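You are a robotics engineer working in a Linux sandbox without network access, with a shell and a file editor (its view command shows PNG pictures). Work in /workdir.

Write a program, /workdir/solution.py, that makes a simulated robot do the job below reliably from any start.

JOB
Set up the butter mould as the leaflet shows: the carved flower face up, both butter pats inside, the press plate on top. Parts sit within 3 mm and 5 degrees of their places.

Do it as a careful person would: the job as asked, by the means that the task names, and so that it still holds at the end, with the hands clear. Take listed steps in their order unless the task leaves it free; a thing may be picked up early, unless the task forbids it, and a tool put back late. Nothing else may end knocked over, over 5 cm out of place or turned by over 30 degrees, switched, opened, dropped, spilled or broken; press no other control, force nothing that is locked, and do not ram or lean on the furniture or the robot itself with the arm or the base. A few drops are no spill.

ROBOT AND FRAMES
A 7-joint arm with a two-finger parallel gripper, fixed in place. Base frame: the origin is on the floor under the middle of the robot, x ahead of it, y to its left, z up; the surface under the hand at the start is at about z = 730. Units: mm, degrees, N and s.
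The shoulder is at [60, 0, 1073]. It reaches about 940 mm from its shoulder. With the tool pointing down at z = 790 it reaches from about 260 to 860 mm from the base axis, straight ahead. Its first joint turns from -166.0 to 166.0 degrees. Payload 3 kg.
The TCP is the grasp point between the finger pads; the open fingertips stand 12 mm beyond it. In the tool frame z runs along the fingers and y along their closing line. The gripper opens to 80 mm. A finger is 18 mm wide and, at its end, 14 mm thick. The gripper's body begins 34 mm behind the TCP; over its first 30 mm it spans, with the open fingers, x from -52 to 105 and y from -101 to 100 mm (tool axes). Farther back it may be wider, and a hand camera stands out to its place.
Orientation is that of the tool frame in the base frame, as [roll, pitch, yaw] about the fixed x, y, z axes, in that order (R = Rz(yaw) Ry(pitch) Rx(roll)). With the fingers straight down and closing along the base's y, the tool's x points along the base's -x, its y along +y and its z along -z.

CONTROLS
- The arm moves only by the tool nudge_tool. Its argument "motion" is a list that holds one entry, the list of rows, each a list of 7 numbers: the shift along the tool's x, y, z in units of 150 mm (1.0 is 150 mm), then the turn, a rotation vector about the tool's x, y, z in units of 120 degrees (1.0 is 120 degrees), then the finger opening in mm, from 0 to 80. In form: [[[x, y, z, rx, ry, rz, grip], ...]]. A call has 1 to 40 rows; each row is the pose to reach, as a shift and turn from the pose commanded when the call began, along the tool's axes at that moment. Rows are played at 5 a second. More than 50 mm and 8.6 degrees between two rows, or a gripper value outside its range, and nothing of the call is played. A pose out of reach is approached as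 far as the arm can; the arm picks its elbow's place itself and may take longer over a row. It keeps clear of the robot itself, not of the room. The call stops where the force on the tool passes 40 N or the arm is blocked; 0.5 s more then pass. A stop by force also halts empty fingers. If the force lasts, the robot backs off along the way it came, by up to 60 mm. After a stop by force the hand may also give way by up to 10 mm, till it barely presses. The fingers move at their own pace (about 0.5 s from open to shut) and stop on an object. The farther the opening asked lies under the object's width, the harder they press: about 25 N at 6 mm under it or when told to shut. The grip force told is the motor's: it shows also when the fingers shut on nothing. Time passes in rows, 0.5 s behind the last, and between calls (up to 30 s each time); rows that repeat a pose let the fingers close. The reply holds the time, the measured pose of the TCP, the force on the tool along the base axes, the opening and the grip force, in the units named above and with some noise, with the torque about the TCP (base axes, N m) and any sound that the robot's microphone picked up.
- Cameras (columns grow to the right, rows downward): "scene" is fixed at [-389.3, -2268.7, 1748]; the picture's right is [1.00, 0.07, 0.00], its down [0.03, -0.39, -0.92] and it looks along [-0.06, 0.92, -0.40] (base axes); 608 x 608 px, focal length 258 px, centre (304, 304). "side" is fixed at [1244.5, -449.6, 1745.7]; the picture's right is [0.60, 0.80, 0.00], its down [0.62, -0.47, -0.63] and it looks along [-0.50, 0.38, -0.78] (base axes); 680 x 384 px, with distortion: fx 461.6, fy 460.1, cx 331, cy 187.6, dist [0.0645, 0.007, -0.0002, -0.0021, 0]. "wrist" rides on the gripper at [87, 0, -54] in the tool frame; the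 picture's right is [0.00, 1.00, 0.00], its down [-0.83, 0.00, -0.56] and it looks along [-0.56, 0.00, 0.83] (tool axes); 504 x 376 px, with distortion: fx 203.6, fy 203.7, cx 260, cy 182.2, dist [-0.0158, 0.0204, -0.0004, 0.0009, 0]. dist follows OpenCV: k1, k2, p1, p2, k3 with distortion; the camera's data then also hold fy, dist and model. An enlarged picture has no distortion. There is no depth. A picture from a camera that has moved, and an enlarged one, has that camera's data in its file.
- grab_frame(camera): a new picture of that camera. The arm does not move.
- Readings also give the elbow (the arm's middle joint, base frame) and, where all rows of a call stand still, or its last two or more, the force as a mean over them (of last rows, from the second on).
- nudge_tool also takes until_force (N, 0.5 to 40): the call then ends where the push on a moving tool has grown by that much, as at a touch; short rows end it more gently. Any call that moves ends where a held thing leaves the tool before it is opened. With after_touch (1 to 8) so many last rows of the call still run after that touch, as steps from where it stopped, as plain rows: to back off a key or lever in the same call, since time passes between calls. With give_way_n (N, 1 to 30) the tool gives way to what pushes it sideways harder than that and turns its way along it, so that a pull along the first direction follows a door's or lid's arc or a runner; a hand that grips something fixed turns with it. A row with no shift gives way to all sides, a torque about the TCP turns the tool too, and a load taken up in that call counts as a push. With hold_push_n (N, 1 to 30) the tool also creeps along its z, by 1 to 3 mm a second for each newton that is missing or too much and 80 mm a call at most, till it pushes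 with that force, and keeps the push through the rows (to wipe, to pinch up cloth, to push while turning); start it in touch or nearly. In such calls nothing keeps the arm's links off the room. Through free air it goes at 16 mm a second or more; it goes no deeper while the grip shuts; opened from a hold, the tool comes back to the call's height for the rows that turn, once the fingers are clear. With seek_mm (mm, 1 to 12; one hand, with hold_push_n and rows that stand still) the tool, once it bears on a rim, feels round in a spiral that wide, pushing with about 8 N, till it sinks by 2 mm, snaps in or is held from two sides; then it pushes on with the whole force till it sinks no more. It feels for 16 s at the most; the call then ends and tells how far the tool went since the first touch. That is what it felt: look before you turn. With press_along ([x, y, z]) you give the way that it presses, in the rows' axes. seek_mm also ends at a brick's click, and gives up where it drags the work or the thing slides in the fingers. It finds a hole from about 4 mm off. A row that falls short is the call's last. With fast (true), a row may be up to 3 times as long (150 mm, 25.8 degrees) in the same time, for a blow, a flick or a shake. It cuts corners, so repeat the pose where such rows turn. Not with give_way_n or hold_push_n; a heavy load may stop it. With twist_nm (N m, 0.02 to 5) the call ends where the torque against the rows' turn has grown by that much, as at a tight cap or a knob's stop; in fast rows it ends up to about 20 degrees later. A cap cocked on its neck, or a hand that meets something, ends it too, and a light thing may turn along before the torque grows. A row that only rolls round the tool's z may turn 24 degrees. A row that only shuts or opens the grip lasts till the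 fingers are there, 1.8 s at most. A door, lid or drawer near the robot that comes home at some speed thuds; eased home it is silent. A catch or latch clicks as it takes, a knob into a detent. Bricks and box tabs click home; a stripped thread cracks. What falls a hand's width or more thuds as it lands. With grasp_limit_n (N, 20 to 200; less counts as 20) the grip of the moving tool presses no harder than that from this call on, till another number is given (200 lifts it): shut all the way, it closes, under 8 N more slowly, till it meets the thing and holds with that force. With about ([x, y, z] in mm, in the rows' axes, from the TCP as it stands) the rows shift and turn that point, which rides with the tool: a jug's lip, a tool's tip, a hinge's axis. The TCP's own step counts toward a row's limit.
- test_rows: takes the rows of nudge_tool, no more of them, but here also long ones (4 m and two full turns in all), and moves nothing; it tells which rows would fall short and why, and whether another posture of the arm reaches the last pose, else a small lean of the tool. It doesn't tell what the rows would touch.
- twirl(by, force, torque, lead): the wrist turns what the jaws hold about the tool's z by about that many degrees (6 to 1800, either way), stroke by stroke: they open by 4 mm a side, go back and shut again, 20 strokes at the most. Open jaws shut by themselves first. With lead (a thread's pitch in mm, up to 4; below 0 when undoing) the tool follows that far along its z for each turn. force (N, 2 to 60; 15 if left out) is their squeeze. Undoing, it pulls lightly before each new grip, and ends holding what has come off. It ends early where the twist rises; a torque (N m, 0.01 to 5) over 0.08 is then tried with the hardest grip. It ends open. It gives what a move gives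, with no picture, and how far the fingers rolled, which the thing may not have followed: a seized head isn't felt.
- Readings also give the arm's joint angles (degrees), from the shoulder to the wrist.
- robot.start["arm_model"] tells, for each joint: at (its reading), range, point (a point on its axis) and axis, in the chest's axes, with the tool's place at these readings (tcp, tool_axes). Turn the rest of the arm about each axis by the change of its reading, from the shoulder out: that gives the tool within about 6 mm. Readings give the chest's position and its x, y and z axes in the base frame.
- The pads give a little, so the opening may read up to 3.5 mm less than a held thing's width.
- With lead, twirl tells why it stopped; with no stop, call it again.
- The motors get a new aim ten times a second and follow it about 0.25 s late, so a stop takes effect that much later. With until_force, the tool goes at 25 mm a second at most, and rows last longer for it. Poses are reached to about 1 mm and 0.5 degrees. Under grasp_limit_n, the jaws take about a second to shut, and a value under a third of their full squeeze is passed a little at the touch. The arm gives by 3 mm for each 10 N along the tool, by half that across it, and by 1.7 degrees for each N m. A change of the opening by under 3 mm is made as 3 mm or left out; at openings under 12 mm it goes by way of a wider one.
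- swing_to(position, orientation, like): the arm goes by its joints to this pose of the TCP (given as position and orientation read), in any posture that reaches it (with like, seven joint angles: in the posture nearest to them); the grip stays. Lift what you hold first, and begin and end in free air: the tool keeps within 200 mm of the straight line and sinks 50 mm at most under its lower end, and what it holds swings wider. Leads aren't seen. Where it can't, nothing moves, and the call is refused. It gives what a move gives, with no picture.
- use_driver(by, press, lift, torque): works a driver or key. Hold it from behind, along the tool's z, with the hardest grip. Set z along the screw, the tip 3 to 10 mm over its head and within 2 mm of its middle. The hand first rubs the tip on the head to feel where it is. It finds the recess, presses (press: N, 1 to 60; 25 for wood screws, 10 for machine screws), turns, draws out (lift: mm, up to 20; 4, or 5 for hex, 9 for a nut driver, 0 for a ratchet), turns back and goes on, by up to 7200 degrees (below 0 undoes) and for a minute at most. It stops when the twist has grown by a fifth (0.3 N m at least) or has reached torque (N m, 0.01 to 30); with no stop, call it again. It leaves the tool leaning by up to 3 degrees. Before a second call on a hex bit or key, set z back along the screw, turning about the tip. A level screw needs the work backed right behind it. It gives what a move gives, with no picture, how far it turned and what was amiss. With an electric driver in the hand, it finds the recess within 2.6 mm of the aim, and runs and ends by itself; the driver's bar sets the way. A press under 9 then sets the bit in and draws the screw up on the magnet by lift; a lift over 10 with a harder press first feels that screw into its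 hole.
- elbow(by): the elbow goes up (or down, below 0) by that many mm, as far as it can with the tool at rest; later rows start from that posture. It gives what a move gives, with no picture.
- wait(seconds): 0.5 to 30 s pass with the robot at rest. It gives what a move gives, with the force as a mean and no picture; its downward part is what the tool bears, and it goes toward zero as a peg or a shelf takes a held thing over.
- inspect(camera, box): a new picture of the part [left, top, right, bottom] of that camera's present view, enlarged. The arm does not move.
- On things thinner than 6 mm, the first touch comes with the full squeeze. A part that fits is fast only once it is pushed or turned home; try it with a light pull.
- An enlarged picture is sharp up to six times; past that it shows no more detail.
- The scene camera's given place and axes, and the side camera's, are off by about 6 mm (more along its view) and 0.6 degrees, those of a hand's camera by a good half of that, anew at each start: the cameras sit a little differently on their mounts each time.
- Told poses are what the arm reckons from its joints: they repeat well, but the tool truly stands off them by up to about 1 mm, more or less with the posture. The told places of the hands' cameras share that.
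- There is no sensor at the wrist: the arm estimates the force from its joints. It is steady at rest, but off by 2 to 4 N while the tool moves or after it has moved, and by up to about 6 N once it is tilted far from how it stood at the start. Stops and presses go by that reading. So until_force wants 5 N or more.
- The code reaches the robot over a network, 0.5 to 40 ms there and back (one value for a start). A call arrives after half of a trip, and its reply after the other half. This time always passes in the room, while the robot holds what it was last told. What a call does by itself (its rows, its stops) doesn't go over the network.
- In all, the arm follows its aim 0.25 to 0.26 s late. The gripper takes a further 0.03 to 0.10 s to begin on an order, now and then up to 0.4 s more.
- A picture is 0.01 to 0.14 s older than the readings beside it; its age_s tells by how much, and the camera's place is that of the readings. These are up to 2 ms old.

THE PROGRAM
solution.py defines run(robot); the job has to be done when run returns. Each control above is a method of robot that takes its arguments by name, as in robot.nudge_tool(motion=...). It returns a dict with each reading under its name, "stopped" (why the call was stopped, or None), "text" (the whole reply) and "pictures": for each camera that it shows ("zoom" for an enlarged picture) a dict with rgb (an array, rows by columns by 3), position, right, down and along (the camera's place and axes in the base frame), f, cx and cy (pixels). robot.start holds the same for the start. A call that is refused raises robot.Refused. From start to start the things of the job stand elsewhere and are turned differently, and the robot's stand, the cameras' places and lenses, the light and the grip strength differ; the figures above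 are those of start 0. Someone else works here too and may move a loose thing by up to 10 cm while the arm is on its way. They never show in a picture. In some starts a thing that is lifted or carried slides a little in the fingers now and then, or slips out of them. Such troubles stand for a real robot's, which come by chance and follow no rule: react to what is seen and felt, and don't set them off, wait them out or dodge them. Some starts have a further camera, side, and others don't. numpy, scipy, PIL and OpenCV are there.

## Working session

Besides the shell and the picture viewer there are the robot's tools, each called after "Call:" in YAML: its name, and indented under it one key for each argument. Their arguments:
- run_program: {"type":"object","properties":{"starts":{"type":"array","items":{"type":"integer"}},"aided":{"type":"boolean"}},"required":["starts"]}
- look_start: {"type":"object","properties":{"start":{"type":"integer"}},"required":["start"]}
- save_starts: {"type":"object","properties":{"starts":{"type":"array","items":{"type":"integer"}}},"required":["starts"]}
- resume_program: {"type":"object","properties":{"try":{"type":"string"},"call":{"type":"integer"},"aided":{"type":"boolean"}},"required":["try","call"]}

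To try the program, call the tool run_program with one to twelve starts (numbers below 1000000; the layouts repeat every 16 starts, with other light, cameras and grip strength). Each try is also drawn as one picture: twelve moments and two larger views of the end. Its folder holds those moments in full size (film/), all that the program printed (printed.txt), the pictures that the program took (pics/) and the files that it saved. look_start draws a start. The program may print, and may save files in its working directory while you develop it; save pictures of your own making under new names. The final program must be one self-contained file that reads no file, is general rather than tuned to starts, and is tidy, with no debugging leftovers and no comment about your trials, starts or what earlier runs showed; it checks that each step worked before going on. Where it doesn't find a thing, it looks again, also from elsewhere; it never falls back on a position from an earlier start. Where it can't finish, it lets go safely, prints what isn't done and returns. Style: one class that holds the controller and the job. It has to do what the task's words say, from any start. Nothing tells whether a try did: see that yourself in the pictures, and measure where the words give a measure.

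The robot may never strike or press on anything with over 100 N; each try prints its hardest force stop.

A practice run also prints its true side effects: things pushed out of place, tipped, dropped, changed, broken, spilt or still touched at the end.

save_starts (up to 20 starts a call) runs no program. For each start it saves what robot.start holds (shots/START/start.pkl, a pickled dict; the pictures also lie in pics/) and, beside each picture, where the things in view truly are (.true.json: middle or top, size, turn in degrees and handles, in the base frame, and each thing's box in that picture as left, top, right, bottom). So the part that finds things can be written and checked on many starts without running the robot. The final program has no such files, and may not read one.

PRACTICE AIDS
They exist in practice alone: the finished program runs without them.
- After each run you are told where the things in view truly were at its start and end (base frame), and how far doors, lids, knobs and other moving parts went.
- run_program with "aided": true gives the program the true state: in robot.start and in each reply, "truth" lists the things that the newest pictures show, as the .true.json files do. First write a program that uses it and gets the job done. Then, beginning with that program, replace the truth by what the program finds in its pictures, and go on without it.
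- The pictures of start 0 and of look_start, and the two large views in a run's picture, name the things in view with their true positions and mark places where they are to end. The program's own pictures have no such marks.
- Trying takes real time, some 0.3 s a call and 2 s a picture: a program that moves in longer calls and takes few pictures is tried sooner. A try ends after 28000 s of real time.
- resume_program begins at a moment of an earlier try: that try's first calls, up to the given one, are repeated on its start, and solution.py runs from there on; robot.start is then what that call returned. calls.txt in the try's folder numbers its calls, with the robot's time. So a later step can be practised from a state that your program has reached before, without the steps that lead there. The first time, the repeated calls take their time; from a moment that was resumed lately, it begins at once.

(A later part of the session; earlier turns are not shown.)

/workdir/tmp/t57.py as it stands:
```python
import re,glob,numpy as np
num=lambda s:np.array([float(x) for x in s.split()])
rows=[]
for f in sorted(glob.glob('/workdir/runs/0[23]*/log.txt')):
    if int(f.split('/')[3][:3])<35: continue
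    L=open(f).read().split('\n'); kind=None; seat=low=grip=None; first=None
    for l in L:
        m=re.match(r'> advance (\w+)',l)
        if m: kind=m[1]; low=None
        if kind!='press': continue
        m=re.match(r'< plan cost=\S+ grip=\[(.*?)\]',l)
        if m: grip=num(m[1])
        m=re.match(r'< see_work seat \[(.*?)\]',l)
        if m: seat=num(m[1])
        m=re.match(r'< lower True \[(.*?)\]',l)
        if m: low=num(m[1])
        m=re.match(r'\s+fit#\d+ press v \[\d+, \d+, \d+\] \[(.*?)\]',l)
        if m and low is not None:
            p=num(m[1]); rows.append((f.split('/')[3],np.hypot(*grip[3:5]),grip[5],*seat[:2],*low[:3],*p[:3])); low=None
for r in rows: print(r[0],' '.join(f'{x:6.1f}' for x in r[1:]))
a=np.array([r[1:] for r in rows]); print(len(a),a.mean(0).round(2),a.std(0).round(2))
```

View /workdir/runs/038_start3013/film.png

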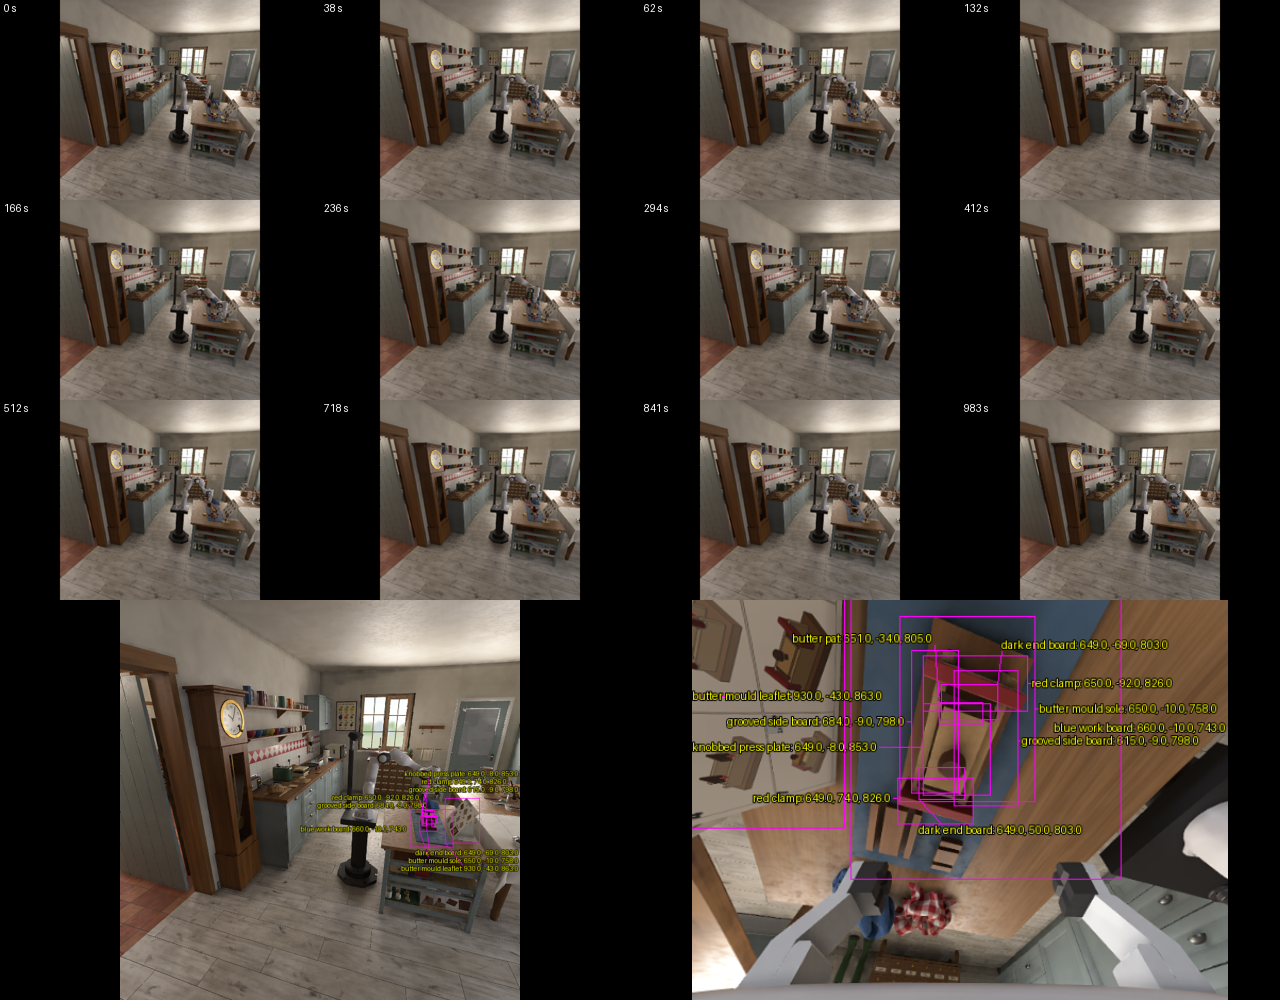

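```bash
cd /workdir; grep -n "LEAFLET" -A3 src/geo.py | head -50; grep " leaflet v" runs/038_start3013/log.txt | cut -c1-200; grep -n "def hand_boxes" -A22 src/geo.py; cat tmp/rec.py | head -70
```

```text
202:LEAFLET = make_shape(box(-210, 210, 0, 3, 0, 305), extras=[box(-210, 210, 3, 150, 0, 305)], bevel=0, spacing=6)
203:LEAFLET_ZONE = make_shape(box(-350, 350, -18, 160, 0, 320), spacing=100)
204:LEAFLET_PLACE = shift(0, 170, -BOARD_THICKNESS) @ turn("x", -30)
205-SOLE = make_shape(box(-125, 125, -65, 65, 0, 30), [box(-101, 101, 27 * s, 41 * s, 20, 30) for s in BOTH],
206-                  [box(28 * s, 36 * s, -4, 4, 30, 36) for s in BOTH], bevel=0.3, spacing=4)
207-KNOB_HEIGHT = 42.0
      fit#63 leaflet v 1..19 [-81.35 188.83  -8.02 -29.89  -0.06  -2.31] d [ 0.12  6.56  5.96 -0.03  0.68 -2.12] s=0.70 e=0.53 n=780
      fit#64 leaflet v 1..19 [-38.09 187.35  -7.72 -29.78   0.09  -2.17] d [ 3.38  5.21  5.37  0.08  0.79 -1.95] s=0.69 e=0.53 n=793
      fit#65 leaflet v 1..19 [ 29.48 184.12  -6.2  -29.42   0.07  -2.21] d [30.96  1.76  4.9   0.44  0.78 -2.  ] s=0.93 e=0.48 n=808
      fit#66 leaflet v 1..19 [ 29.4  183.69  -5.6  -29.35   0.28  -1.96] d [-9.12  1.09  5.21  0.51  0.92 -1.7 ] s=0.96 e=0.46 n=805
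      fit#67 leaflet v 1..19 [ 29.49 183.55  -5.44 -29.18   0.46  -1.75] d [-49.03   0.89   5.29   0.68   1.04  -1.45] s=0.97 e=0.42 n=804
      fit#68 leaflet v 1..19 [117.68 182.56  -7.82 -29.95   0.71  -1.47] d [-0.85  1.36  2.49 -0.08  1.2  -1.12] s=0.71 e=0.54 n=731
exec(open('/workdir/tmp/lib.py').read())
ALL=dict(SHAPES,sole=SOLE,leaflet=LEAFLET,zone=LEAFLET_ZONE,board=WORK_BOARD)
class Rec:
        s.d=pickle.load(open(f'/workdir/runs/{path}/rec.pkl','rb')); s.fits=s.d['fits']; s.cache={}
        if int(path[:3])<=25: t=s.d['tint']; s.d['tint']=np.float32([t[0]+t[1],t[1]-t[0],t[2]])
    def view(s,i):
        if i not in s.cache:
            c=dict(s.d['views'][i]); c['rgb']=cv2.imdecode(c['rgb'],1); s.cache[i]=mk(c,s.d['E'],s.d['tint']); s.cache[i].id=i
        return s.cache[i]
    def shape(s,k): f=s.fits[k]; return Record(**f['shape']) if f.get('shape') else ALL[f['name']]
    def bodies(s,k): return [Record(shape=ALL[n],pose=p,name=n) for n,p in s.fits[k]['bodies']]
    def showfit(s,k,which='pose',others=False):
        f=s.fits[k]; out=[]
        for i in f['views'][-3:]:
            v=s.view(i); im=draw(v,[Record(shape=s.shape(k),pose=f[which])],s.bodies(k))
            if others: im=draw(v,[b for b in s.bodies(k) if b.name not in('zone','board','leaflet')],s.bodies(k)+[Record(shape=s.shape(k),pose=f[which])],im,(255,0,255))
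            out.append(im)
        return out
if __name__=='__main__':
    r=Rec(sys.argv[1]); ims=[]
    for a in sys.argv[3:]:
        if a[0]=='v': ims.append(r.view(int(a[1:])).rgb)
        elif a[0]=='e': ims+=r.showfit(int(a[1:]),'expected')
        elif a[0]=='o': ims+=r.showfit(int(a[1:]),'pose',True)
        else: ims+=r.showfit(int(a))
    mont([i[::-1,::-1] for i in ims],int(sys.argv[2]),'/workdir/tmp/a.png')
```

```bash
cd /workdir; for f in runs/0[23]*/log.txt; do n=$(grep -c "^> slide \(flower\|side\|end\|clamp\)" $f); if [ $n -gt 0 ]; then echo "$f $n"; grep "^> slide \(flower\|side\|end\|clamp\)\|^< slide" $f | cut -c1-80 | head -8 ; fi; done 2>/dev/null | tail -120
```

```text
> slide end t=516 call=263 cpu=146
< slide True [-128.87 -265.64   -6.49   33.92  -85.94   35.23]
> slide end t=537 call=274 cpu=152
< slide True [-161.16 -321.7    -8.41  -97.82  -40.27 -103.97]
> slide end t=583 call=291 cpu=161
< slide True [-102.86 -337.89   -7.93  -34.28  -86.12  -37.49]
runs/026_start22/log.txt 6
> slide end t=465 call=249 cpu=131
< slide False [-139.58  -53.48    4.62   -0.3   -90.06   -0.43]
> slide end t=584 call=302 cpu=169
< slide True [-138.44 -283.9    -6.85  -36.76  -83.73  -34.26]
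> slide end t=621 call=315 cpu=173
< slide True [-164.53 -235.15   -7.08   98.83  -41.43  102.42]
> slide end t=655 call=329 cpu=179
< slide True [-145.61 -281.17   -7.17 -100.72  -41.3  -101.8 ]
runs/028_start20/log.txt 1
> slide flower t=124 call=63 cpu=60
< slide True [192.45  90.07   0.02   0.21  -0.52 174.97]
runs/028_start21/log.txt 1
> slide flower t=85 call=59 cpu=66
< slide True [218.37 118.09   0.34  -0.01  -0.29 174.4 ]
runs/030_start17/log.txt 1
> slide side t=1835 call=757 cpu=1024
< slide False [-550.58  220.69  112.79  -71.15   93.83  -16.76]
runs/030_start19/log.txt 10
> slide clamp t=1231 call=628 cpu=324
< slide False [448.93   8.43 -32.97 -18.87  38.63  53.55]
> slide clamp t=1294 call=666 cpu=377
< slide False [448.77   8.25 -32.1  -19.26  39.7   53.52]
> slide clamp t=1358 call=691 cpu=426
< slide False [447.43   7.38 -30.97 -20.53  43.6   53.9 ]
> slide clamp t=1420 call=714 cpu=485
< slide False [447.54   6.38 -26.6  -22.04  45.64  54.35]
runs/031_start17/log.txt 7
> slide end t=1369 call=675 cpu=324
< slide False [-59.5  -0.   96.    0.  180.   -0. ]
> slide end t=1417 call=704 cpu=327
< slide False [-59.5  -0.   96.   -0.  180.   -0. ]
> slide end t=1435 call=718 cpu=332
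< slide False [ 59.5   0.   30.   -0.    0.  180. ]
> slide end t=1546 call=767 cpu=395
< slide False [ 59.5  -0.   30.   -0.    0.  180. ]
runs/031_start18/log.txt 12
> slide end t=953 call=458 cpu=372
< slide False [-356.14 -303.13  -10.54 -100.19  -43.87 -103.71]
> slide end t=1016 call=486 cpu=411
< slide False [-355.89 -303.31  -10.39 -100.48  -41.81 -102.14]
> slide end t=1096 call=516 cpu=446
< slide False [-355.96 -303.65  -10.29 -100.8   -42.43 -102.28]
> slide end t=1173 call=546 cpu=478
< slide False [-355.8  -303.44  -10.05 -100.4   -42.2  -102.36]
runs/031_start19/log.txt 4
> slide end t=2103 call=741 cpu=1655
< slide False [-59.5   0.   96.    0.  180.    0. ]
> slide end t=2152 call=771 cpu=1658
< slide False [-59.5   0.   96.    0.  180.    0. ]
> slide end t=2721 call=1092 cpu=1723
< slide False [-59.85  -5.39 101.06  -0.17 179.84   2.45]
> slide end t=2766 call=1120 cpu=1726
< slide False [-60.67  -3.57  97.2   -2.4  179.86  -1.34]
runs/031_start25/log.txt 5
> slide end t=818 call=416 cpu=306
< slide False [-59.5   0.   30.    0.    0.   -0. ]
> slide end t=870 call=450 cpu=309
< slide False [-59.5  -0.   30.   -0.   -0.    0. ]
> slide end t=1361 call=713 cpu=368
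< slide False [59.5  0.  30.  -0.  -0.  -0. ]
> slide end t=1421 call=748 cpu=386
< slide False [59.5  0.  30.   0.   0.   0. ]
runs/032_start27/log.txt 1
> slide flower t=87 call=58 cpu=82
< slide True [159.27 109.18  -0.32   0.21  -0.1  167.26]
runs/032_start30/log.txt 1
> slide flower t=87 call=58 cpu=87
< slide True [199.43 121.81   0.9   -0.04  -0.46 156.87]
< slide True [24.75  0.17 44.   -0.01  0.29 89.59]
runs/033_start18/log.txt 13
> slide clamp t=791 call=443 cpu=230
< slide False [115.12 -19.47  30.94  -0.06   0.03  -0.29]
> slide clamp t=836 call=461 cpu=239
< slide False [115.12 -19.47  30.94  -0.06   0.03  -0.29]
> slide clamp t=882 call=490 cpu=259
< slide False [115.16 -20.6   30.    -0.08   0.07  -0.21]
> slide clamp t=933 call=515 cpu=282
< slide False [115.59 -19.51  30.01  -0.08   0.13  -0.29]
runs/035_start100/log.txt 1
> slide flower t=88 call=58 cpu=79
< slide True [  25.9    -0.66   44.01   -0.34   -0.25 -179.91]
runs/035_start101/log.txt 2
> slide flower t=86 call=60 cpu=84
< slide True [ 213.35  117.71    0.32   -0.22    0.74 -178.67]
> slide flower t=133 call=70 cpu=88
< slide True [218.81 116.22   0.29   0.25  -0.71 175.48]
< slide True [26.39 -0.54 44.   -0.08  0.08  0.16]
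runs/035_start106/log.txt 1
> slide flower t=83 call=57 cpu=83
< slide True [147.89  98.81   0.25  -0.1   -0.15 178.3 ]
runs/035_start107/log.txt 1
> slide flower t=90 call=61 cpu=81
< slide True [157.94 109.     0.33  -0.03  -0.27 170.24]
runs/038_start3012/log.txt 1
> slide flower t=87 call=59 cpu=81
< slide True [182.75  80.16   0.45   0.42   0.01  -2.96]
< slide True [  27.05   -0.59   44.      0.4    -0.19 -179.41]
runs/038_start3013/log.txt 9
> slide flower t=85 call=59 cpu=85
< slide True [ 212.87  118.43    0.86    0.29    0.21 -177.98]
> slide flower t=132 call=69 cpu=90
< slide True [ 213.84  118.68    0.87    0.29    0.22 -179.31]
> slide flower t=152 call=79 cpu=95
< slide True [215.01 118.32   0.87  -0.29  -0.22 179.42]
> slide flower t=172 call=89 cpu=100
< slide True [215.39 118.11   0.87  -0.29  -0.22 178.83]
runs/038_start3018/log.txt 3
> slide flower t=85 call=56 cpu=82
< slide True [147.95  98.21  -0.7    0.16   0.3  178.23]
> slide end t=1022 call=548 cpu=228
< slide False [69.3  -2.9  35.4  -1.79 -8.82  0.73]
> slide end t=1064 call=567 cpu=234
< slide False [69.3  -2.9  35.4  -1.79 -8.82  0.73]
```

```bash
cd /workdir; export OMP_NUM_THREADS=1; python3 tmp/t57.py; python3 tmp/t59.py | tail -45; sed -n 186,235p src/geo.py
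```

```text
035_start100    0.0  120.0    0.1    0.5    0.7   -0.7   86.9   -0.2   -0.1   86.2
035_start101   15.2  -29.8    0.1    0.4   -0.2   -1.0   87.4   -1.5   -1.6   86.8
035_start101    0.0  -90.0   -0.3    0.6   -0.4   -0.1   86.8    0.1    0.3   87.0
035_start102    0.0  -90.0    0.2    0.9   -0.4    0.2   86.7   -0.6    1.1   86.0
035_start103    0.0  -30.0   -0.0    0.3   -0.2   -0.5   86.7   -1.7   -0.6   86.3
035_start104   16.6  -89.4    0.1    0.5    1.2   -0.7   86.4    0.4    0.7   86.1
035_start105    7.5   -0.0   -0.0    0.1    0.7    0.3   85.0    0.1    0.3   86.5
035_start106    0.0  -30.0   -0.3    0.6   -0.2    0.6   86.0   -0.2    0.8   86.4
035_start107    8.3  -89.9   -0.2    0.5   -0.4    0.3   86.2    0.1    1.0   86.4
038_start3012   25.0   88.7    0.1    0.3   -0.6   -0.3   86.5   -0.8    1.1   86.2
038_start3013   15.2  -29.8    0.3    0.3    0.3   -0.8   87.1   -1.1   -1.4   86.3
038_start3018    0.0  -30.0   -0.1   -0.0    0.2   -1.3   86.4   -1.0   -0.7   86.4
12 [ 7.310e+00 -2.502e+01 -0.000e+00  4.100e-01  5.000e-02 -3.300e-01
  8.650e+01 -5.200e-01  9.000e-02  8.638e+01] [ 8.39 65.52  0.18  0.24  0.54  0.58  0.6   0.65  0.92  0.27]
032_start27    1.0    0.0   -0.1    0.5   25.6   -1.1    1.1
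032_start27   -1.0    0.0    0.0   -0.3   23.8    0.1   -0.2
032_start28    1.0    0.0   -0.2    1.0   21.6   -2.1    1.3
032_start28   -1.0    0.0    0.4    0.1   25.1   -0.1    1.0
032_start29    1.0  180.0   -0.5    0.3   25.3   -2.7    0.9
032_start29   -1.0    0.0   -0.2    0.4   25.6    0.1   -2.5
032_start30    1.0    0.0    0.4    0.2   26.3   -2.9    0.8
032_start30   -1.0    0.0    0.0   -0.7   25.3    0.8   -0.9
033_start19    1.0    0.0   -0.3    0.3   25.5   -0.9    0.7
033_start19   -1.0    0.0    0.3   -0.3   26.0    1.4   -0.4
033_start31    1.0    0.0   -0.0    0.2   22.4   -0.6    2.9
033_start31   -1.0    0.0   -0.5    0.6   25.0    0.1    1.2
033_start32    1.0    0.0    0.2    0.2   25.3   -1.0    0.8
033_start32   -1.0    0.0    0.0    0.2   24.6   -2.8    1.6
034_start31    1.0    0.0   -0.8    0.2   25.5   -1.7    0.8
034_start31   -1.0  180.0   -0.6    0.4   25.0   -0.2    1.0
034_start33   -1.0    0.0   -0.5    0.3   26.0   -3.0    3.8
034_start33    1.0    0.0    0.3    1.1   25.6   -0.9    1.1
034_start34   -1.0    0.0   -0.3    0.6   25.0   -0.5    2.5
034_start34    1.0    0.0   -0.2    0.3   25.8   -0.5    1.0
034_start35    1.0    0.0   -0.4    0.3   21.5   -0.4    1.4
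034_start35   -1.0    0.0   -0.1    0.1   25.7    0.5   -0.1
035_start100    1.0    0.0   -0.3    0.5   26.3    1.9    2.7
035_start100   -1.0    0.0   -0.4    0.1   25.9   -1.0    1.5
035_start101    1.0    0.0   -0.6    0.2   25.4   -1.8    3.4
035_start101   -1.0    0.0    0.1    0.6   26.1    0.4    1.0
035_start102    1.0    0.0   -0.4   -0.1   25.5   -4.0    0.6
035_start102   -1.0    0.0   -0.9    0.4   26.2    0.6    0.4
035_start103    1.0    0.0   -0.2    1.2   26.5   -2.7   -1.9
035_start103   -1.0    0.0   -0.3    0.2   26.3   -0.6    1.1
035_start104   -1.0    0.0   -0.7    0.5   25.7   -1.1    2.1
035_start104    1.0    0.0    0.5    0.0   26.3   -2.3    0.2
035_start105   -1.0    0.0   -0.1    0.1   26.0   -0.0    1.0
035_start105    1.0    8.3   -0.3    0.5   26.3   -0.9    0.6
035_start106    1.0    0.0   -0.0    0.1   25.1   -0.6    0.5
035_start106   -1.0    0.0   -0.3   -0.0   25.6   -0.3    1.0
035_start107    1.0  180.0   -0.5    0.3   26.5   -1.6    0.6
035_start107   -1.0    0.0    0.1    0.3   25.8    0.2    0.3
038_start3012    1.0    0.0   -0.3   -0.1   25.5   -4.9   -0.0
038_start3012   -1.0    0.0    0.1    0.2   25.4   -0.1    0.8
038_start3013   -1.0    0.0   -0.4    0.1   25.3   -0.1    0.8
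038_start3013    1.0    0.0   -0.5    0.4   26.1   -1.7    1.2
038_start3018    1.0    0.0   -0.2    0.6   24.9   -1.3    0.9
038_start3018   -1.0    0.0   -0.8   -0.2   25.3   -0.5    0.6
60 [ 0.    0.   -0.2   0.24 25.59 -0.53  0.84] [ 1.   49.72  0.35  0.35  1.5   1.28  1.06]

def distance_between(first, second):
    return np.linalg.norm(middle_of(first) - middle_of(second))


def resting(shape, rotation, foot):
    """The pose of a shape, so turned, with its middle over a point and its lowest corner level with that."""
    depth = ((shape.skin - shape.middle) @ rotation[2, :3]).min()
    return pose(foot - depth * UP) @ rotation @ pose(-shape.middle)


# ---------------------------------------------------------------- the things of the job

TABLE_HEIGHT, BOARD_THICKNESS = 730.0, 10.0
WORK_BOARD = make_shape(box(-380, 380, -140, 140, -BOARD_THICKNESS, 0), spacing=20, bevel=0.3,
                        extras=[box(-325, -185, 3, 107, 0, 16), box(-343, -237, -99, -51, 0, 16)])
LEAFLET = make_shape(box(-210, 210, 0, 3, 0, 305), extras=[box(-210, 210, 3, 150, 0, 305)], bevel=0, spacing=6)
LEAFLET_ZONE = make_shape(box(-350, 350, -18, 160, 0, 320), spacing=100)
LEAFLET_PLACE = shift(0, 170, -BOARD_THICKNESS) @ turn("x", -30)
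SOLE = make_shape(box(-125, 125, -65, 65, 0, 30), [box(-101, 101, 27 * s, 41 * s, 20, 30) for s in BOTH],
                  [box(28 * s, 36 * s, -4, 4, 30, 36) for s in BOTH], bevel=0.3, spacing=4)
KNOB_HEIGHT = 42.0
SHAPES = {
    "flower": make_shape(box(-53, 53, -27, 27, 0, 14)),
    "side": make_shape(box(-100, 100, -6, 6, 0, 76),
                       [box(75 * s, 93 * s, -6, 6, 64, 76) for s in BOTH]
                       + [box(53.5 * s, 65.5 * s, 1, 6, 0, 76) for s in BOTH]),
    "end": make_shape(box(-5, 5, -32.5, 32.5, 0, 66)),
    "clamp": make_shape(box(-8, 8, -53, 53, 0, 52), [box(-8, 8, -41, 41, 0, 24)]),
    "pat": make_shape(box(-24.5, 24.5, -25, 25, 0, 42), bevel=5),
    "press": make_shape(box(-53, 53, -27, 27, 2, 16),
                        extras=[box(-45, 45, -19, 19, 0, 2), box(-8, 8, -8, 8, 16, 28), box(-16, 16, -16, 16, 28, 54)]),
}

# The range of tints of each thing's lit faces, less the sole's. Tints are differences of logarithms: hue (red and
# blue against green, which neither shade nor glare changes), paleness (blue against red) and light (green).
COLOURS = {
    "flower": box(-0.19, -0.06, 0.16, 0.5, 0.35, 1.1),
    "side": box(-0.14, -0.04, 0.1, 0.45, 0.3, 1.1),
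    "end": box(0.08, 0.18, -0.15, 0.35, -1.1, 0.2),
    "clamp": box(0.6, 1.15, -0.5, 0.2, -1.3, 0.1),
    "pat": box(-0.6, -0.38, -0.25, 0.15, 0.3, 1.2),
    "press": box(-0.16, -0.06, 0.12, 0.4, 0.25, 1.0),
    "knob": box(0.05, 0.2, 0.0, 0.4, -1.2, 0.1),
}
IN_SHADE = box(-0.1, 0.1, -0.3, 0.1, -2, 0.5)
PALE_WOOD = ("flower", "side", "press")

# The turns about its middle that leave a part as it was, and those that change it only a little.
SAME = {"flower": ["z"], "side": [], "end": ["z", "x", "y"], "clamp": ["z"], "pat": ["z", "x", "y"], "press": ["z"]}
```

```bash
cd /workdir; sed -n 68,76p runs/038_start3018/calls.txt | cut -c1-200; echo; sed -n 72,78p runs/038_start3012/calls.txt | cut -c1-200; echo; sed -n 102,108p runs/038_start3013/calls.txt | cut -c1-200; ls old | tail -5; grep -h "stopped in row.*passed its limit" runs/0[23]*/log.txt | cut -c1-100 | tail -30; grep -c "passed its limit" runs/03[2-5]*/log.txt | grep -v ":0"
```

```text
68 139.1 s nudge_tool
69 139.1 s inspect
70 141.1 s nudge_tool
71 144.0 s nudge_tool
72 144.8 s nudge_tool
73 146.4 s nudge_tool
74 150.1 s nudge_tool
75 155.2 s nudge_tool
76 156.2 s nudge_tool

72 140.8 s inspect
73 142.8 s nudge_tool
74 145.7 s nudge_tool
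75 146.5 s nudge_tool
76 148.0 s nudge_tool
77 151.7 s nudge_tool
78 156.8 s nudge_tool

102 199.6 s inspect
103 202.0 s nudge_tool
104 204.3 s nudge_tool
105 206.4 s nudge_tool
106 208.2 s nudge_tool
107 211.7 s nudge_tool
108 214.7 s nudge_tool
src_032
src_035
src_036
src_v1
src_v2
    play 4 [150.47 103.33  14.64] err [-0.26  0.13 -0.15] gap=55.2 g=5.3 F=[0.9, 1.5, 0.5] str=619 J
! pick: RuntimeError('the arm was stopped: stopped in row 1: the force on the tool passed its limit 
! advance: RuntimeError('the arm was stopped: stopped in row 1: the force on the tool passed its lim
! build: RuntimeError('the arm was stopped: stopped in row 1: the force on the tool passed its limit
    play 1 u [-41.2   -0.86  49.45] err [ 0.22  0.41 -3.34] gap=53.4 g=33.9 F=[0.9, 1.3, 2.0] str=50
    play 6 [-213.92  -42.05   26.5 ] err [ 2.88 -0.29  5.1 ] gap=21.9 g=0.1 F=[-2.0, 0.3, 1.2] str=7
! let_go: RuntimeError('the arm was stopped: stopped in row 7: the force on the tool passed its limi
! set_down: RuntimeError('the arm was stopped: stopped in row 7: the force on the tool passed its li
! carry_aside: RuntimeError('the arm was stopped: stopped in row 7: the force on the tool passed its
! make_way: RuntimeError('the arm was stopped: stopped in row 7: the force on the tool passed its li
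! advance: RuntimeError('the arm was stopped: stopped in row 7: the force on the tool passed its lim
! build: RuntimeError('the arm was stopped: stopped in row 7: the force on the tool passed its limit
    play 4 [226.8   63.65  13.66] err [ 0.07 -0.35  0.29] gap=53.7 g=18.9 F=[1.0, 0.4, -0.4] str=603
! pick: RuntimeError('the arm was stopped: stopped in row 1: the force on the tool passed its limit 
! advance: RuntimeError('the arm was stopped: stopped in row 1: the force on the tool passed its lim
! build: RuntimeError('the arm was stopped: stopped in row 1: the force on the tool passed its limit
    play 4 [175.59  79.64  14.57] err [-0.06  0.35 -0.15] gap=53.5 g=28.4 F=[2.4, 1.4, -0.7] str=692
! pick: RuntimeError('the arm was stopped: stopped in row 1: the force on the tool passed its limit 
! advance: RuntimeError('the arm was stopped: stopped in row 1: the force on the tool passed its lim
! build: RuntimeError('the arm was stopped: stopped in row 1: the force on the tool passed its limit
    play 6 p h [215.27 119.1   26.82] err [-0.8  -0.09  2.51] gap=49.9 g=0.0 F=[-0.5, -1.7, 1.0] str
! slide: RuntimeError('the arm was stopped: stopped in row 7: the force on the tool passed its limit
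! make_way: RuntimeError('the arm was stopped: stopped in row 7: the force on the tool passed its li
! advance: RuntimeError('the arm was stopped: stopped in row 7: the force on the tool passed its lim
! build: RuntimeError('the arm was stopped: stopped in row 7: the force on the tool passed its limit
    play 4 [148.1   98.17  13.06] err [ 0.12 -0.01  0.11] gap=55.8 g=6.6 F=[1.4, 0.6, -0.9] str=614 
! pick: RuntimeError('the arm was stopped: stopped in row 1: the force on the tool passed its limit 
! advance: RuntimeError('the arm was stopped: stopped in row 1: the force on the tool passed its lim
! build: RuntimeError('the arm was stopped: stopped in row 1: the force on the tool passed its limit
runs/033_start18/log.txt:4
```

```bash
cd /workdir; cat > solution.py <<'E'
def run(robot):
    def go(rows, **k):
        r = robot.nudge_tool(motion=[[[0,0,z/150,0,0,0,g] for z,g in rows]], **k)
        print(rows, r["time"], r["position"], r["finger_gap"], r["grasp_force"], r["contact_force"], (r["stopped"] or "")[:50])
    for i in range(4):
        go([(0,46)]*5)
        go([(0,80)]*5)
E
```

```text
(no output)
```

Call:
resume_program:
  try: "038_start3018"
  call: 71

```text
start 3018: the program ran to its end; ended at 157 s after 8 calls; force stops 1, the hardest at 40 N; side effects: none; picture: runs/039_start3018/film.png
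truly, at the start (base frame, mm): carved flower plate middle [787.0, -18.0, 747.0], turned 88.0 degrees; grooved side board middle [687.0, 345.0, 780.0], turned -90.0 degrees; dark end board middle [585.0, 408.0, 775.0], turned -90.0 degrees; red clamp middle [597.0, -184.0, 766.0], turned 94.0 degrees; butter pat middle [524.0, -58.0, 761.0], turned 82.0 degrees; grooved side board middle [743.0, 345.0, 780.0], turned -90.0 degrees; dark end board middle [585.0, 352.0, 775.0], turned -90.0 degrees; red clamp middle [612.0, -300.0, 761.0], turned -171.0 degrees; butter pat middle [722.0, -161.0, 761.0], turned -1.0 degrees; knobbed press plate middle [732.0, -282.0, 767.0], turned 169.0 degrees; butter mould sole middle [650.0, 90.0, 758.0], turned -90.0 degrees; blue work board middle [660.0, 90.0, 743.0], turned -90.0 degrees
truly, at the end (base frame, mm): carved flower plate middle [749.0, -58.0, 747.0], turned 88.0 degrees; grooved side board middle [687.0, 345.0, 780.0], turned -90.0 degrees; dark end board middle [585.0, 408.0, 775.0], turned -90.0 degrees; red clamp middle [597.0, -184.0, 766.0], turned 94.0 degrees; butter pat middle [524.0, -58.0, 761.0], turned 82.0 degrees; grooved side board middle [743.0, 345.0, 780.0], turned -90.0 degrees; dark end board middle [585.0, 352.0, 775.0], turned -90.0 degrees; red clamp middle [612.0, -300.0, 761.0], turned -171.0 degrees; butter pat middle [722.0, -161.0, 761.0], turned -1.0 degrees; knobbed press plate middle [732.0, -282.0, 767.0], turned 169.0 degrees; butter mould sole middle [650.0, 90.0, 758.0], turned -90.0 degrees; blue work board middle [660.0, 90.0, 743.0], turned -90.0 degrees; butter mould leaflet middle [933.0, 91.0, 863.0], turned -90.0 degrees; breakfast tray middle [485.0, -200.0, 580.0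], turned -90.0 degrees; red feeder middle [595.0, -325.0, 466.0], turned -90.0 degrees; grey work board middle [505.0, 70.0, 440.0], turned -90.0 degrees
[(0, 46), (0, 46), (0, 46), (0, 46), (0, 46)] 144.8 [749.2, -58.0, 753.6] 55.8 6.7 [1.4, 0.6, -0.9] stopped in row 1: the force on the tool passed its
[(0, 80), (0, 80), (0, 80), (0, 80), (0, 80)] 146.4 [749.2, -58.0, 753.6] 80.1 0.1 [1.4, 0.6, -0.9] 
[(0, 46), (0, 46), (0, 46), (0, 46), (0, 46)] 148.1 [749.2, -58.0, 753.6] 53.4 41.6 [0.9, 0.1, -0.9] 
[(0, 80), (0, 80), (0, 80), (0, 80), (0, 80)] 149.8 [749.2, -58.1, 753.6] 80.1 0.2 [1.6, -0.8, 0.7] 
[(0, 46), (0, 46), (0, 46), (0, 46), (0, 46)] 151.6 [749.3, -58.1, 753.6] 53.4 41.6 [1.8, -1.0, 0.7] 
[(0, 80), (0, 80), (0, 80), (0, 80), (0, 80)] 153.3 [749.3, -58.1, 753.7] 80.1 0.1 [1.3, -0.2, 0.6] 
[(0, 46), (0, 46), (0, 46), (0, 46), (0, 46)] 155.0 [749.3, -58.2, 753.7] 53.4 41.5 [1.5, -0.4, 0.6] 
[(0, 80), (0, 80), (0, 80), (0, 80), (0, 80)] 156.7 [749.3, -58.2, 753.7] 80.1 0.0 [3.1, -0.5, -0.2]
```

```bash
cd /workdir; cat > solution.py <<'E'
def run(robot):
    def go(rows, **k):
        r = robot.nudge_tool(motion=[[[0,0,z/150,0,0,0,g] for z,g in rows]], **k)
        print(rows, r["time"], r["position"], r["finger_gap"], r["grasp_force"], r["contact_force"], (r["stopped"] or "")[:50])
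    go([(0,62),(0,58),(0,54),(0,50),(0,46),(0,46),(0,46),(0,46)])
E
```

```text
(no output)
```

Call:
resume_program:
  try: "038_start3018"
  call: 71

```text
start 3018: the program ran to its end; ended at 146 s after 1 calls; force stops 0; side effects: wj print is still touched; picture: runs/040_start3018/film.png
truly, at the start (base frame, mm): carved flower plate middle [787.0, -18.0, 747.0], turned 88.0 degrees; grooved side board middle [687.0, 345.0, 780.0], turned -90.0 degrees; dark end board middle [585.0, 408.0, 775.0], turned -90.0 degrees; red clamp middle [597.0, -184.0, 766.0], turned 94.0 degrees; butter pat middle [524.0, -58.0, 761.0], turned 82.0 degrees; grooved side board middle [743.0, 345.0, 780.0], turned -90.0 degrees; dark end board middle [585.0, 352.0, 775.0], turned -90.0 degrees; red clamp middle [612.0, -300.0, 761.0], turned -171.0 degrees; butter pat middle [722.0, -161.0, 761.0], turned -1.0 degrees; knobbed press plate middle [732.0, -282.0, 767.0], turned 169.0 degrees; butter mould sole middle [650.0, 90.0, 758.0], turned -90.0 degrees; blue work board middle [660.0, 90.0, 743.0], turned -90.0 degrees
truly, at the end (base frame, mm): carved flower plate middle [749.0, -58.0, 747.0], turned 88.0 degrees; grooved side board middle [687.0, 345.0, 780.0], turned -90.0 degrees; dark end board middle [585.0, 408.0, 775.0], turned -90.0 degrees; red clamp middle [597.0, -184.0, 766.0], turned 94.0 degrees; butter pat middle [524.0, -58.0, 761.0], turned 82.0 degrees; grooved side board middle [743.0, 345.0, 780.0], turned -90.0 degrees; dark end board middle [585.0, 352.0, 775.0], turned -90.0 degrees; red clamp middle [612.0, -300.0, 761.0], turned -171.0 degrees; butter pat middle [722.0, -161.0, 761.0], turned -1.0 degrees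; knobbed press plate middle [732.0, -282.0, 767.0], turned 169.0 degrees; butter mould sole middle [650.0, 90.0, 758.0], turned -90.0 degrees; blue work board middle [660.0, 90.0, 743.0], turned -90.0 degrees; butter mould leaflet middle [933.0, 91.0, 863.0], turned -90.0 degrees; breakfast tray middle [485.0, -200.0, 580.0], turned -90.0 degrees; red feeder middle [595.0, -325.0, 466.0], turned -90.0 degrees; grey work board middle [505.0, 70.0, 440.0], turned -90.0 degrees
[(0, 62), (0, 58), (0, 54), (0, 50), (0, 46), (0, 46), (0, 46), (0, 46)] 146.3 [749.2, -58.1, 753.6] 53.4 40.6 [-0.4, -2.5, 0.2]
```

Call:
resume_program:
  try: "038_start3012"
  call: 74

```text
start 3012: the program ran to its end; ended at 148 s after 1 calls; force stops 0; side effects: wj print is still touched; picture: runs/041_start3012/film.png
truly, at the start (base frame, mm): carved flower plate middle [850.0, -62.0, 747.0], turned 87.0 degrees; grooved side board middle [787.0, 395.0, 780.0], turned -90.0 degrees; dark end board middle [685.0, 458.0, 775.0], turned -90.0 degrees; red clamp middle [577.0, -64.0, 761.0], turned 129.0 degrees; butter pat middle [686.0, -130.0, 761.0], turned 83.0 degrees; grooved side board middle [843.0, 395.0, 780.0], turned -90.0 degrees; dark end board middle [685.0, 402.0, 775.0], turned -90.0 degrees; red clamp middle [681.0, -249.0, 761.0], turned -167.0 degrees; butter pat middle [755.0, -80.0, 761.0], turned -90.0 degrees; knobbed press plate middle [862.0, -220.0, 767.0], turned -82.0 degrees
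truly, at the end (base frame, mm): carved flower plate middle [829.0, -42.0, 747.0], turned 87.0 degrees; grooved side board middle [787.0, 395.0, 780.0], turned -90.0 degrees; dark end board middle [685.0, 458.0, 775.0], turned -90.0 degrees; red clamp middle [577.0, -64.0, 761.0], turned 129.0 degrees; butter pat middle [686.0, -130.0, 761.0], turned 83.0 degrees; grooved side board middle [843.0, 395.0, 780.0], turned -90.0 degrees; dark end board middle [685.0, 402.0, 775.0], turned -90.0 degrees; red clamp middle [681.0, -249.0, 761.0], turned -167.0 degrees; butter pat middle [755.0, -80.0, 761.0], turned -90.0 degrees; knobbed press plate middle [862.0, -220.0, 767.0], turned -82.0 degrees; butter mould sole middle [750.0, 140.0, 758.0], turned -90.0 degrees; blue work board middle [760.0, 140.0, 743.0], turned -90.0 degrees; butter mould leaflet middle [1023.0, 146.0, 863.0], turned -91.0 degrees; breakfast tray middle [585.0, -150.0, 580.0], turned -90.0 degrees; red feeder middle [695.0, -275.0, 466.0], turned -90.0 degrees; grey work board middle [605.0, 120.0, 440.0], turned -90.0 degrees
[(0, 62), (0, 58), (0, 54), (0, 50), (0, 46), (0, 46), (0, 46), (0, 46)] 148.0 [828.8, -35.6, 753.6] 53.2 37.3 [3.2, 1.1, -2.0]
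```

```bash
cd /workdir; awk 'NR>=1040 && NR<=1075' runs/038_start3018/log.txt | grep "fit#\|misfit" | cut -c1-170; echo; grep -n "fit#.* end v" runs/038_start3018/log.txt | cut -c1-170 | tail -28
```

```text
      fit#378 mould v [152] d [ 0.07 -0.85 -0.4   0.   -0.   -0.07] s=0.98 e=0.16 n=52
      fit#379 mould v [152] d [ 0.03 -0.2  -0.07  1.59  0.   -0.07] s=0.98 e=0.07 n=52
      fit#380 mould v [152] d [-0.06 -0.03 -0.7   0.18  0.02 -0.11] s=0.89 e=0.39 n=681
      fit#381 side v [152] [ -0.27  33.98  20.12   0.02   0.14 179.93] d [ 0.27  0.02  0.12  0.09 -0.01 -0.07] s=0.93 e=0.28 n=71
      fit#382 side v [152] [ -0.15 -33.93  20.02   0.15  -0.01   0.18] d [-0.15  0.07  0.02  0.15 -0.01  0.18] s=0.97 e=0.19 n=111
      fit#383 mould v [153] d [-0.15  0.25  0.53  0.   -0.   -0.04] s=0.98 e=0.16 n=52
      fit#384 mould v [153] d [-0.18  0.63  0.7   1.11  0.04 -0.07] s=0.99 e=0.08 n=53
      fit#385 mould v [153] d [-0.02  0.03 -0.53  0.17  0.04 -0.03] s=0.88 e=0.39 n=633
      fit#386 side v [153] [ -0.56  34.26  20.16   0.03   0.16 179.91] d [ 0.56 -0.26  0.16  0.1  -0.02 -0.09] s=0.92 e=0.26 n=65
      fit#387 side v [153] [ -0.21 -33.78  20.17   0.26  -0.     0.14] d [-0.21  0.22  0.17  0.26 -0.    0.14] s=0.98 e=0.26 n=111
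      fit#388 mould v [154] d [-0.17  0.07  0.42  0.   -0.   -0.07] s=0.99 e=0.18 n=52
      fit#389 mould v [154] d [-0.19  0.38  0.44  0.97  0.03 -0.05] s=0.99 e=0.14 n=53
      fit#390 mould v [154] d [ 0.07  0.2  -0.64  0.15  0.08  0.08] s=0.89 e=0.36 n=589
      fit#391 side v [154] [ -0.52  34.37  20.18   0.02   0.1  179.92] d [ 0.52 -0.37  0.18  0.07 -0.01 -0.08] s=0.85 e=0.24 n=61
      fit#392 side v [154] [ -0.19 -33.87  20.22   0.23   0.     0.11] d [-0.19  0.13  0.22  0.23  0.    0.11] s=0.97 e=0.21 n=111
      fit#393 mould v [155] d [ 0.23 -0.05  0.13  0.   -0.   -0.04] s=0.99 e=0.12 n=52
      fit#394 mould v [155] d [ 0.29 -0.02  0.12  0.1  -0.12 -0.04] s=0.99 e=0.12 n=52
      fit#395 mould v [155] d [-0.39 -0.28 -0.47  0.11  0.03 -0.02] s=0.89 e=0.35 n=563
      fit#396 side v [155] [ -0.33  34.09  20.17   0.01   0.13 179.9 ] d [ 0.33 -0.09  0.17  0.08 -0.01 -0.1 ] s=0.89 e=0.22 n=55
      fit#397 side v [155] [ -0.05 -33.95  20.21   0.1   -0.     0.19] d [-0.05  0.05  0.21  0.1  -0.    0.19] s=0.91 e=0.25 n=112

797:      fit#314 end v [116, 118, 120] [-59.14   0.5   30.78   0.01   0.54  -0.2 ] d [ 0.36  0.5   0.78  0.01  0.54 -0.2 ] s=0.91 e=0.44 n=160
952:      fit#354 end v [136, 138, 140] [60.83 -0.12 30.84 -0.55 -1.52  0.23] d [ 1.33 -0.12  0.84 -0.55 -1.52  0.23] s=0.89 e=0.45 n=166
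954:      fit#355 end v [136, 138, 140] [-58.84   0.88  30.44  -0.03   0.17  -0.36] d [ 0.66  0.88  0.44 -0.03  0.17 -0.36] s=0.92 e=0.39 n=162
1007:      fit#372 end v [143, 145, 147] [60.85 -0.47 31.82 -0.62 -1.93 -0.18] d [ 1.35 -0.47  1.82 -0.62 -1.93 -0.18] s=0.89 e=0.46 n=167
1009:      fit#373 end v [143, 145, 147] [-60.59  -1.94  30.43  -0.52   1.63   0.27] d [-1.09 -1.94  0.43 -0.52  1.63  0.27] s=0.97 e=0.36 n=150
1095:      fit#405 end v [157, 159, 161] [58.88 -0.63 32.08 -0.58 -0.03  0.15] d [-0.62 -0.63  2.08 -0.58 -0.03  0.15] s=0.75 e=0.50 n=168
1096:      fit#406 end v [157, 159, 161] [69.3  -2.9  35.4  -1.79 -8.82  0.73] d [ 2.29 -0.72  1.52  0.04 -1.44  0.16] s=0.85 e=0.46 n=155
1098:      fit#407 end v [157, 159, 161] [-59.71   0.81  30.63  -0.11   0.94  -0.25] d [-0.21  0.81  0.63 -0.11  0.94 -0.25] s=0.94 e=0.39 n=148
1174:      fit#422 end v 165..173 [-260.52  -60.31    2.58   -0.34    0.19    0.67] d [ 1.56  0.83  0.21  0.72 -1.3   0.34] s=0.54 e=0.65 n=315
1175:      fit#423 end v 165..173 [-302.79  -73.79    0.24   -1.9     0.45    1.86] d [ 0.22 -0.12 -0.73  1.13 -0.03  0.45] s=0.46 e=0.67 n=265
1177:      fit#424 end v 165..173 [ 571.86 -203.38   56.88   73.82   51.61  -79.67] d [ 0.27 -0.15 -0.05  0.   -0.04  0.13] s=0.98 e=0.11 n=5
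1178:      fit#425 end v 165..173 [ 523.08 -194.05   81.76   73.65   78.89  -46.  ] d [-1.05 -0.56  0.98 -1.19 -0.18 -0.54] s=0.79 e=0.38 n=11
1179:      fit#426 end v 165..173 [ 585.52 -218.29   38.78   68.47   74.77  -91.9 ] d [-0.  0.  0.  0. -0. -0.] s=0.00 e=1.00 n=0
1180:      fit#427 end v 165..173 [ 496.5  -212.05   89.17  150.41  -10.04   77.12] d [ 0.15  0.2  -0.07 -0.1   0.12  0.17] s=0.62 e=0.22 n=8
1181:      fit#428 end v 165..173 [ 497.9  -219.29   70.84  105.02   -9.69  133.18] d [ 0.34  1.55 -0.61  0.27 -0.16  0.04] s=0.75 e=0.46 n=12
1182:      fit#429 end v 165..173 [ 539.05 -197.52   68.83   43.75  -67.05   59.42] d [-0.7   0.38 -0.77 -0.3  -0.05  0.37] s=0.97 e=0.39 n=6
1183:      fit#430 end v 165..173 [ 615.26 -206.45   26.65   78.63  -49.77   38.98] d [ 0.13  0.04 -0.35  0.1   0.36  0.18] s=0.68 e=0.37 n=9
1184:      fit#431 end v 165..173 [ 600.39 -212.16   37.28   80.72  -68.88   56.55] d [ 1.75  1.08  2.64  1.48 -0.67 -0.67] s=0.87 e=0.88 n=6
1185:      fit#432 end v 165..173 [ 644.06 -247.78   38.04   28.78 -119.68  -41.12] d [-0.94  0.45 -0.43 -3.73 -0.54 -0.48] s=0.42 e=0.73 n=52
1186:      fit#433 end v 165..173 [60.59  2.82 29.84  2.22 -2.12 -0.5 ] d [ 2.24 -0.11  0.3   0.41 -1.96 -0.14] s=0.86 e=0.48 n=356
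1187:      fit#434 end v 165..173 [ 75.96  -0.75  34.69  -0.94 -14.68   1.9 ] d [ 2.47  0.67  0.29  0.64 -1.84  0.88] s=0.89 e=0.59 n=429
1189:      fit#435 end v 165..173 [58.39  0.42 30.   -0.21 -0.04 -0.1 ] d [-0.99 -1.01 -0.    0.   -0.    0.41] s=0.87 e=0.54 n=348
1197:      fit#439 end v [166, 168, 170] [-59.16  -1.7   30.08  -0.4    0.16   0.05] d [ 0.34 -1.7   0.08 -0.4   0.16  0.05] s=0.95 e=0.31 n=147
1199:      fit#440 end v [166, 168, 170] [58.5  -1.22 32.22 -1.21  0.13  0.21] d [-1.   -1.22  2.22 -1.21  0.13  0.21] s=0.80 e=0.45 n=170
1258:      fit#454 end v [176, 178, 180] [-58.8    0.66  30.75  -0.17   0.3   -0.26] d [ 0.7   0.66  0.75 -0.17  0.3  -0.26] s=0.93 e=0.38 n=162
1260:      fit#455 end v [176, 178, 180] [58.36 -0.52 31.34 -0.77  0.67  0.29] d [-1.14 -0.52  1.34 -0.77  0.67  0.29] s=0.85 e=0.44 n=166
1346:      fit#488 end v [190, 192, 194] [-58.76   0.97  30.25  -0.04   0.07  -0.25] d [ 0.74  0.97  0.25 -0.04  0.07 -0.25] s=0.92 e=0.39 n=151
1348:      fit#489 end v [190, 192, 194] [58.42 -0.37 31.25 -0.68  0.73  0.53] d [-1.08 -0.37  1.25 -0.68  0.73  0.53] s=0.89 e=0.43 n=166
```

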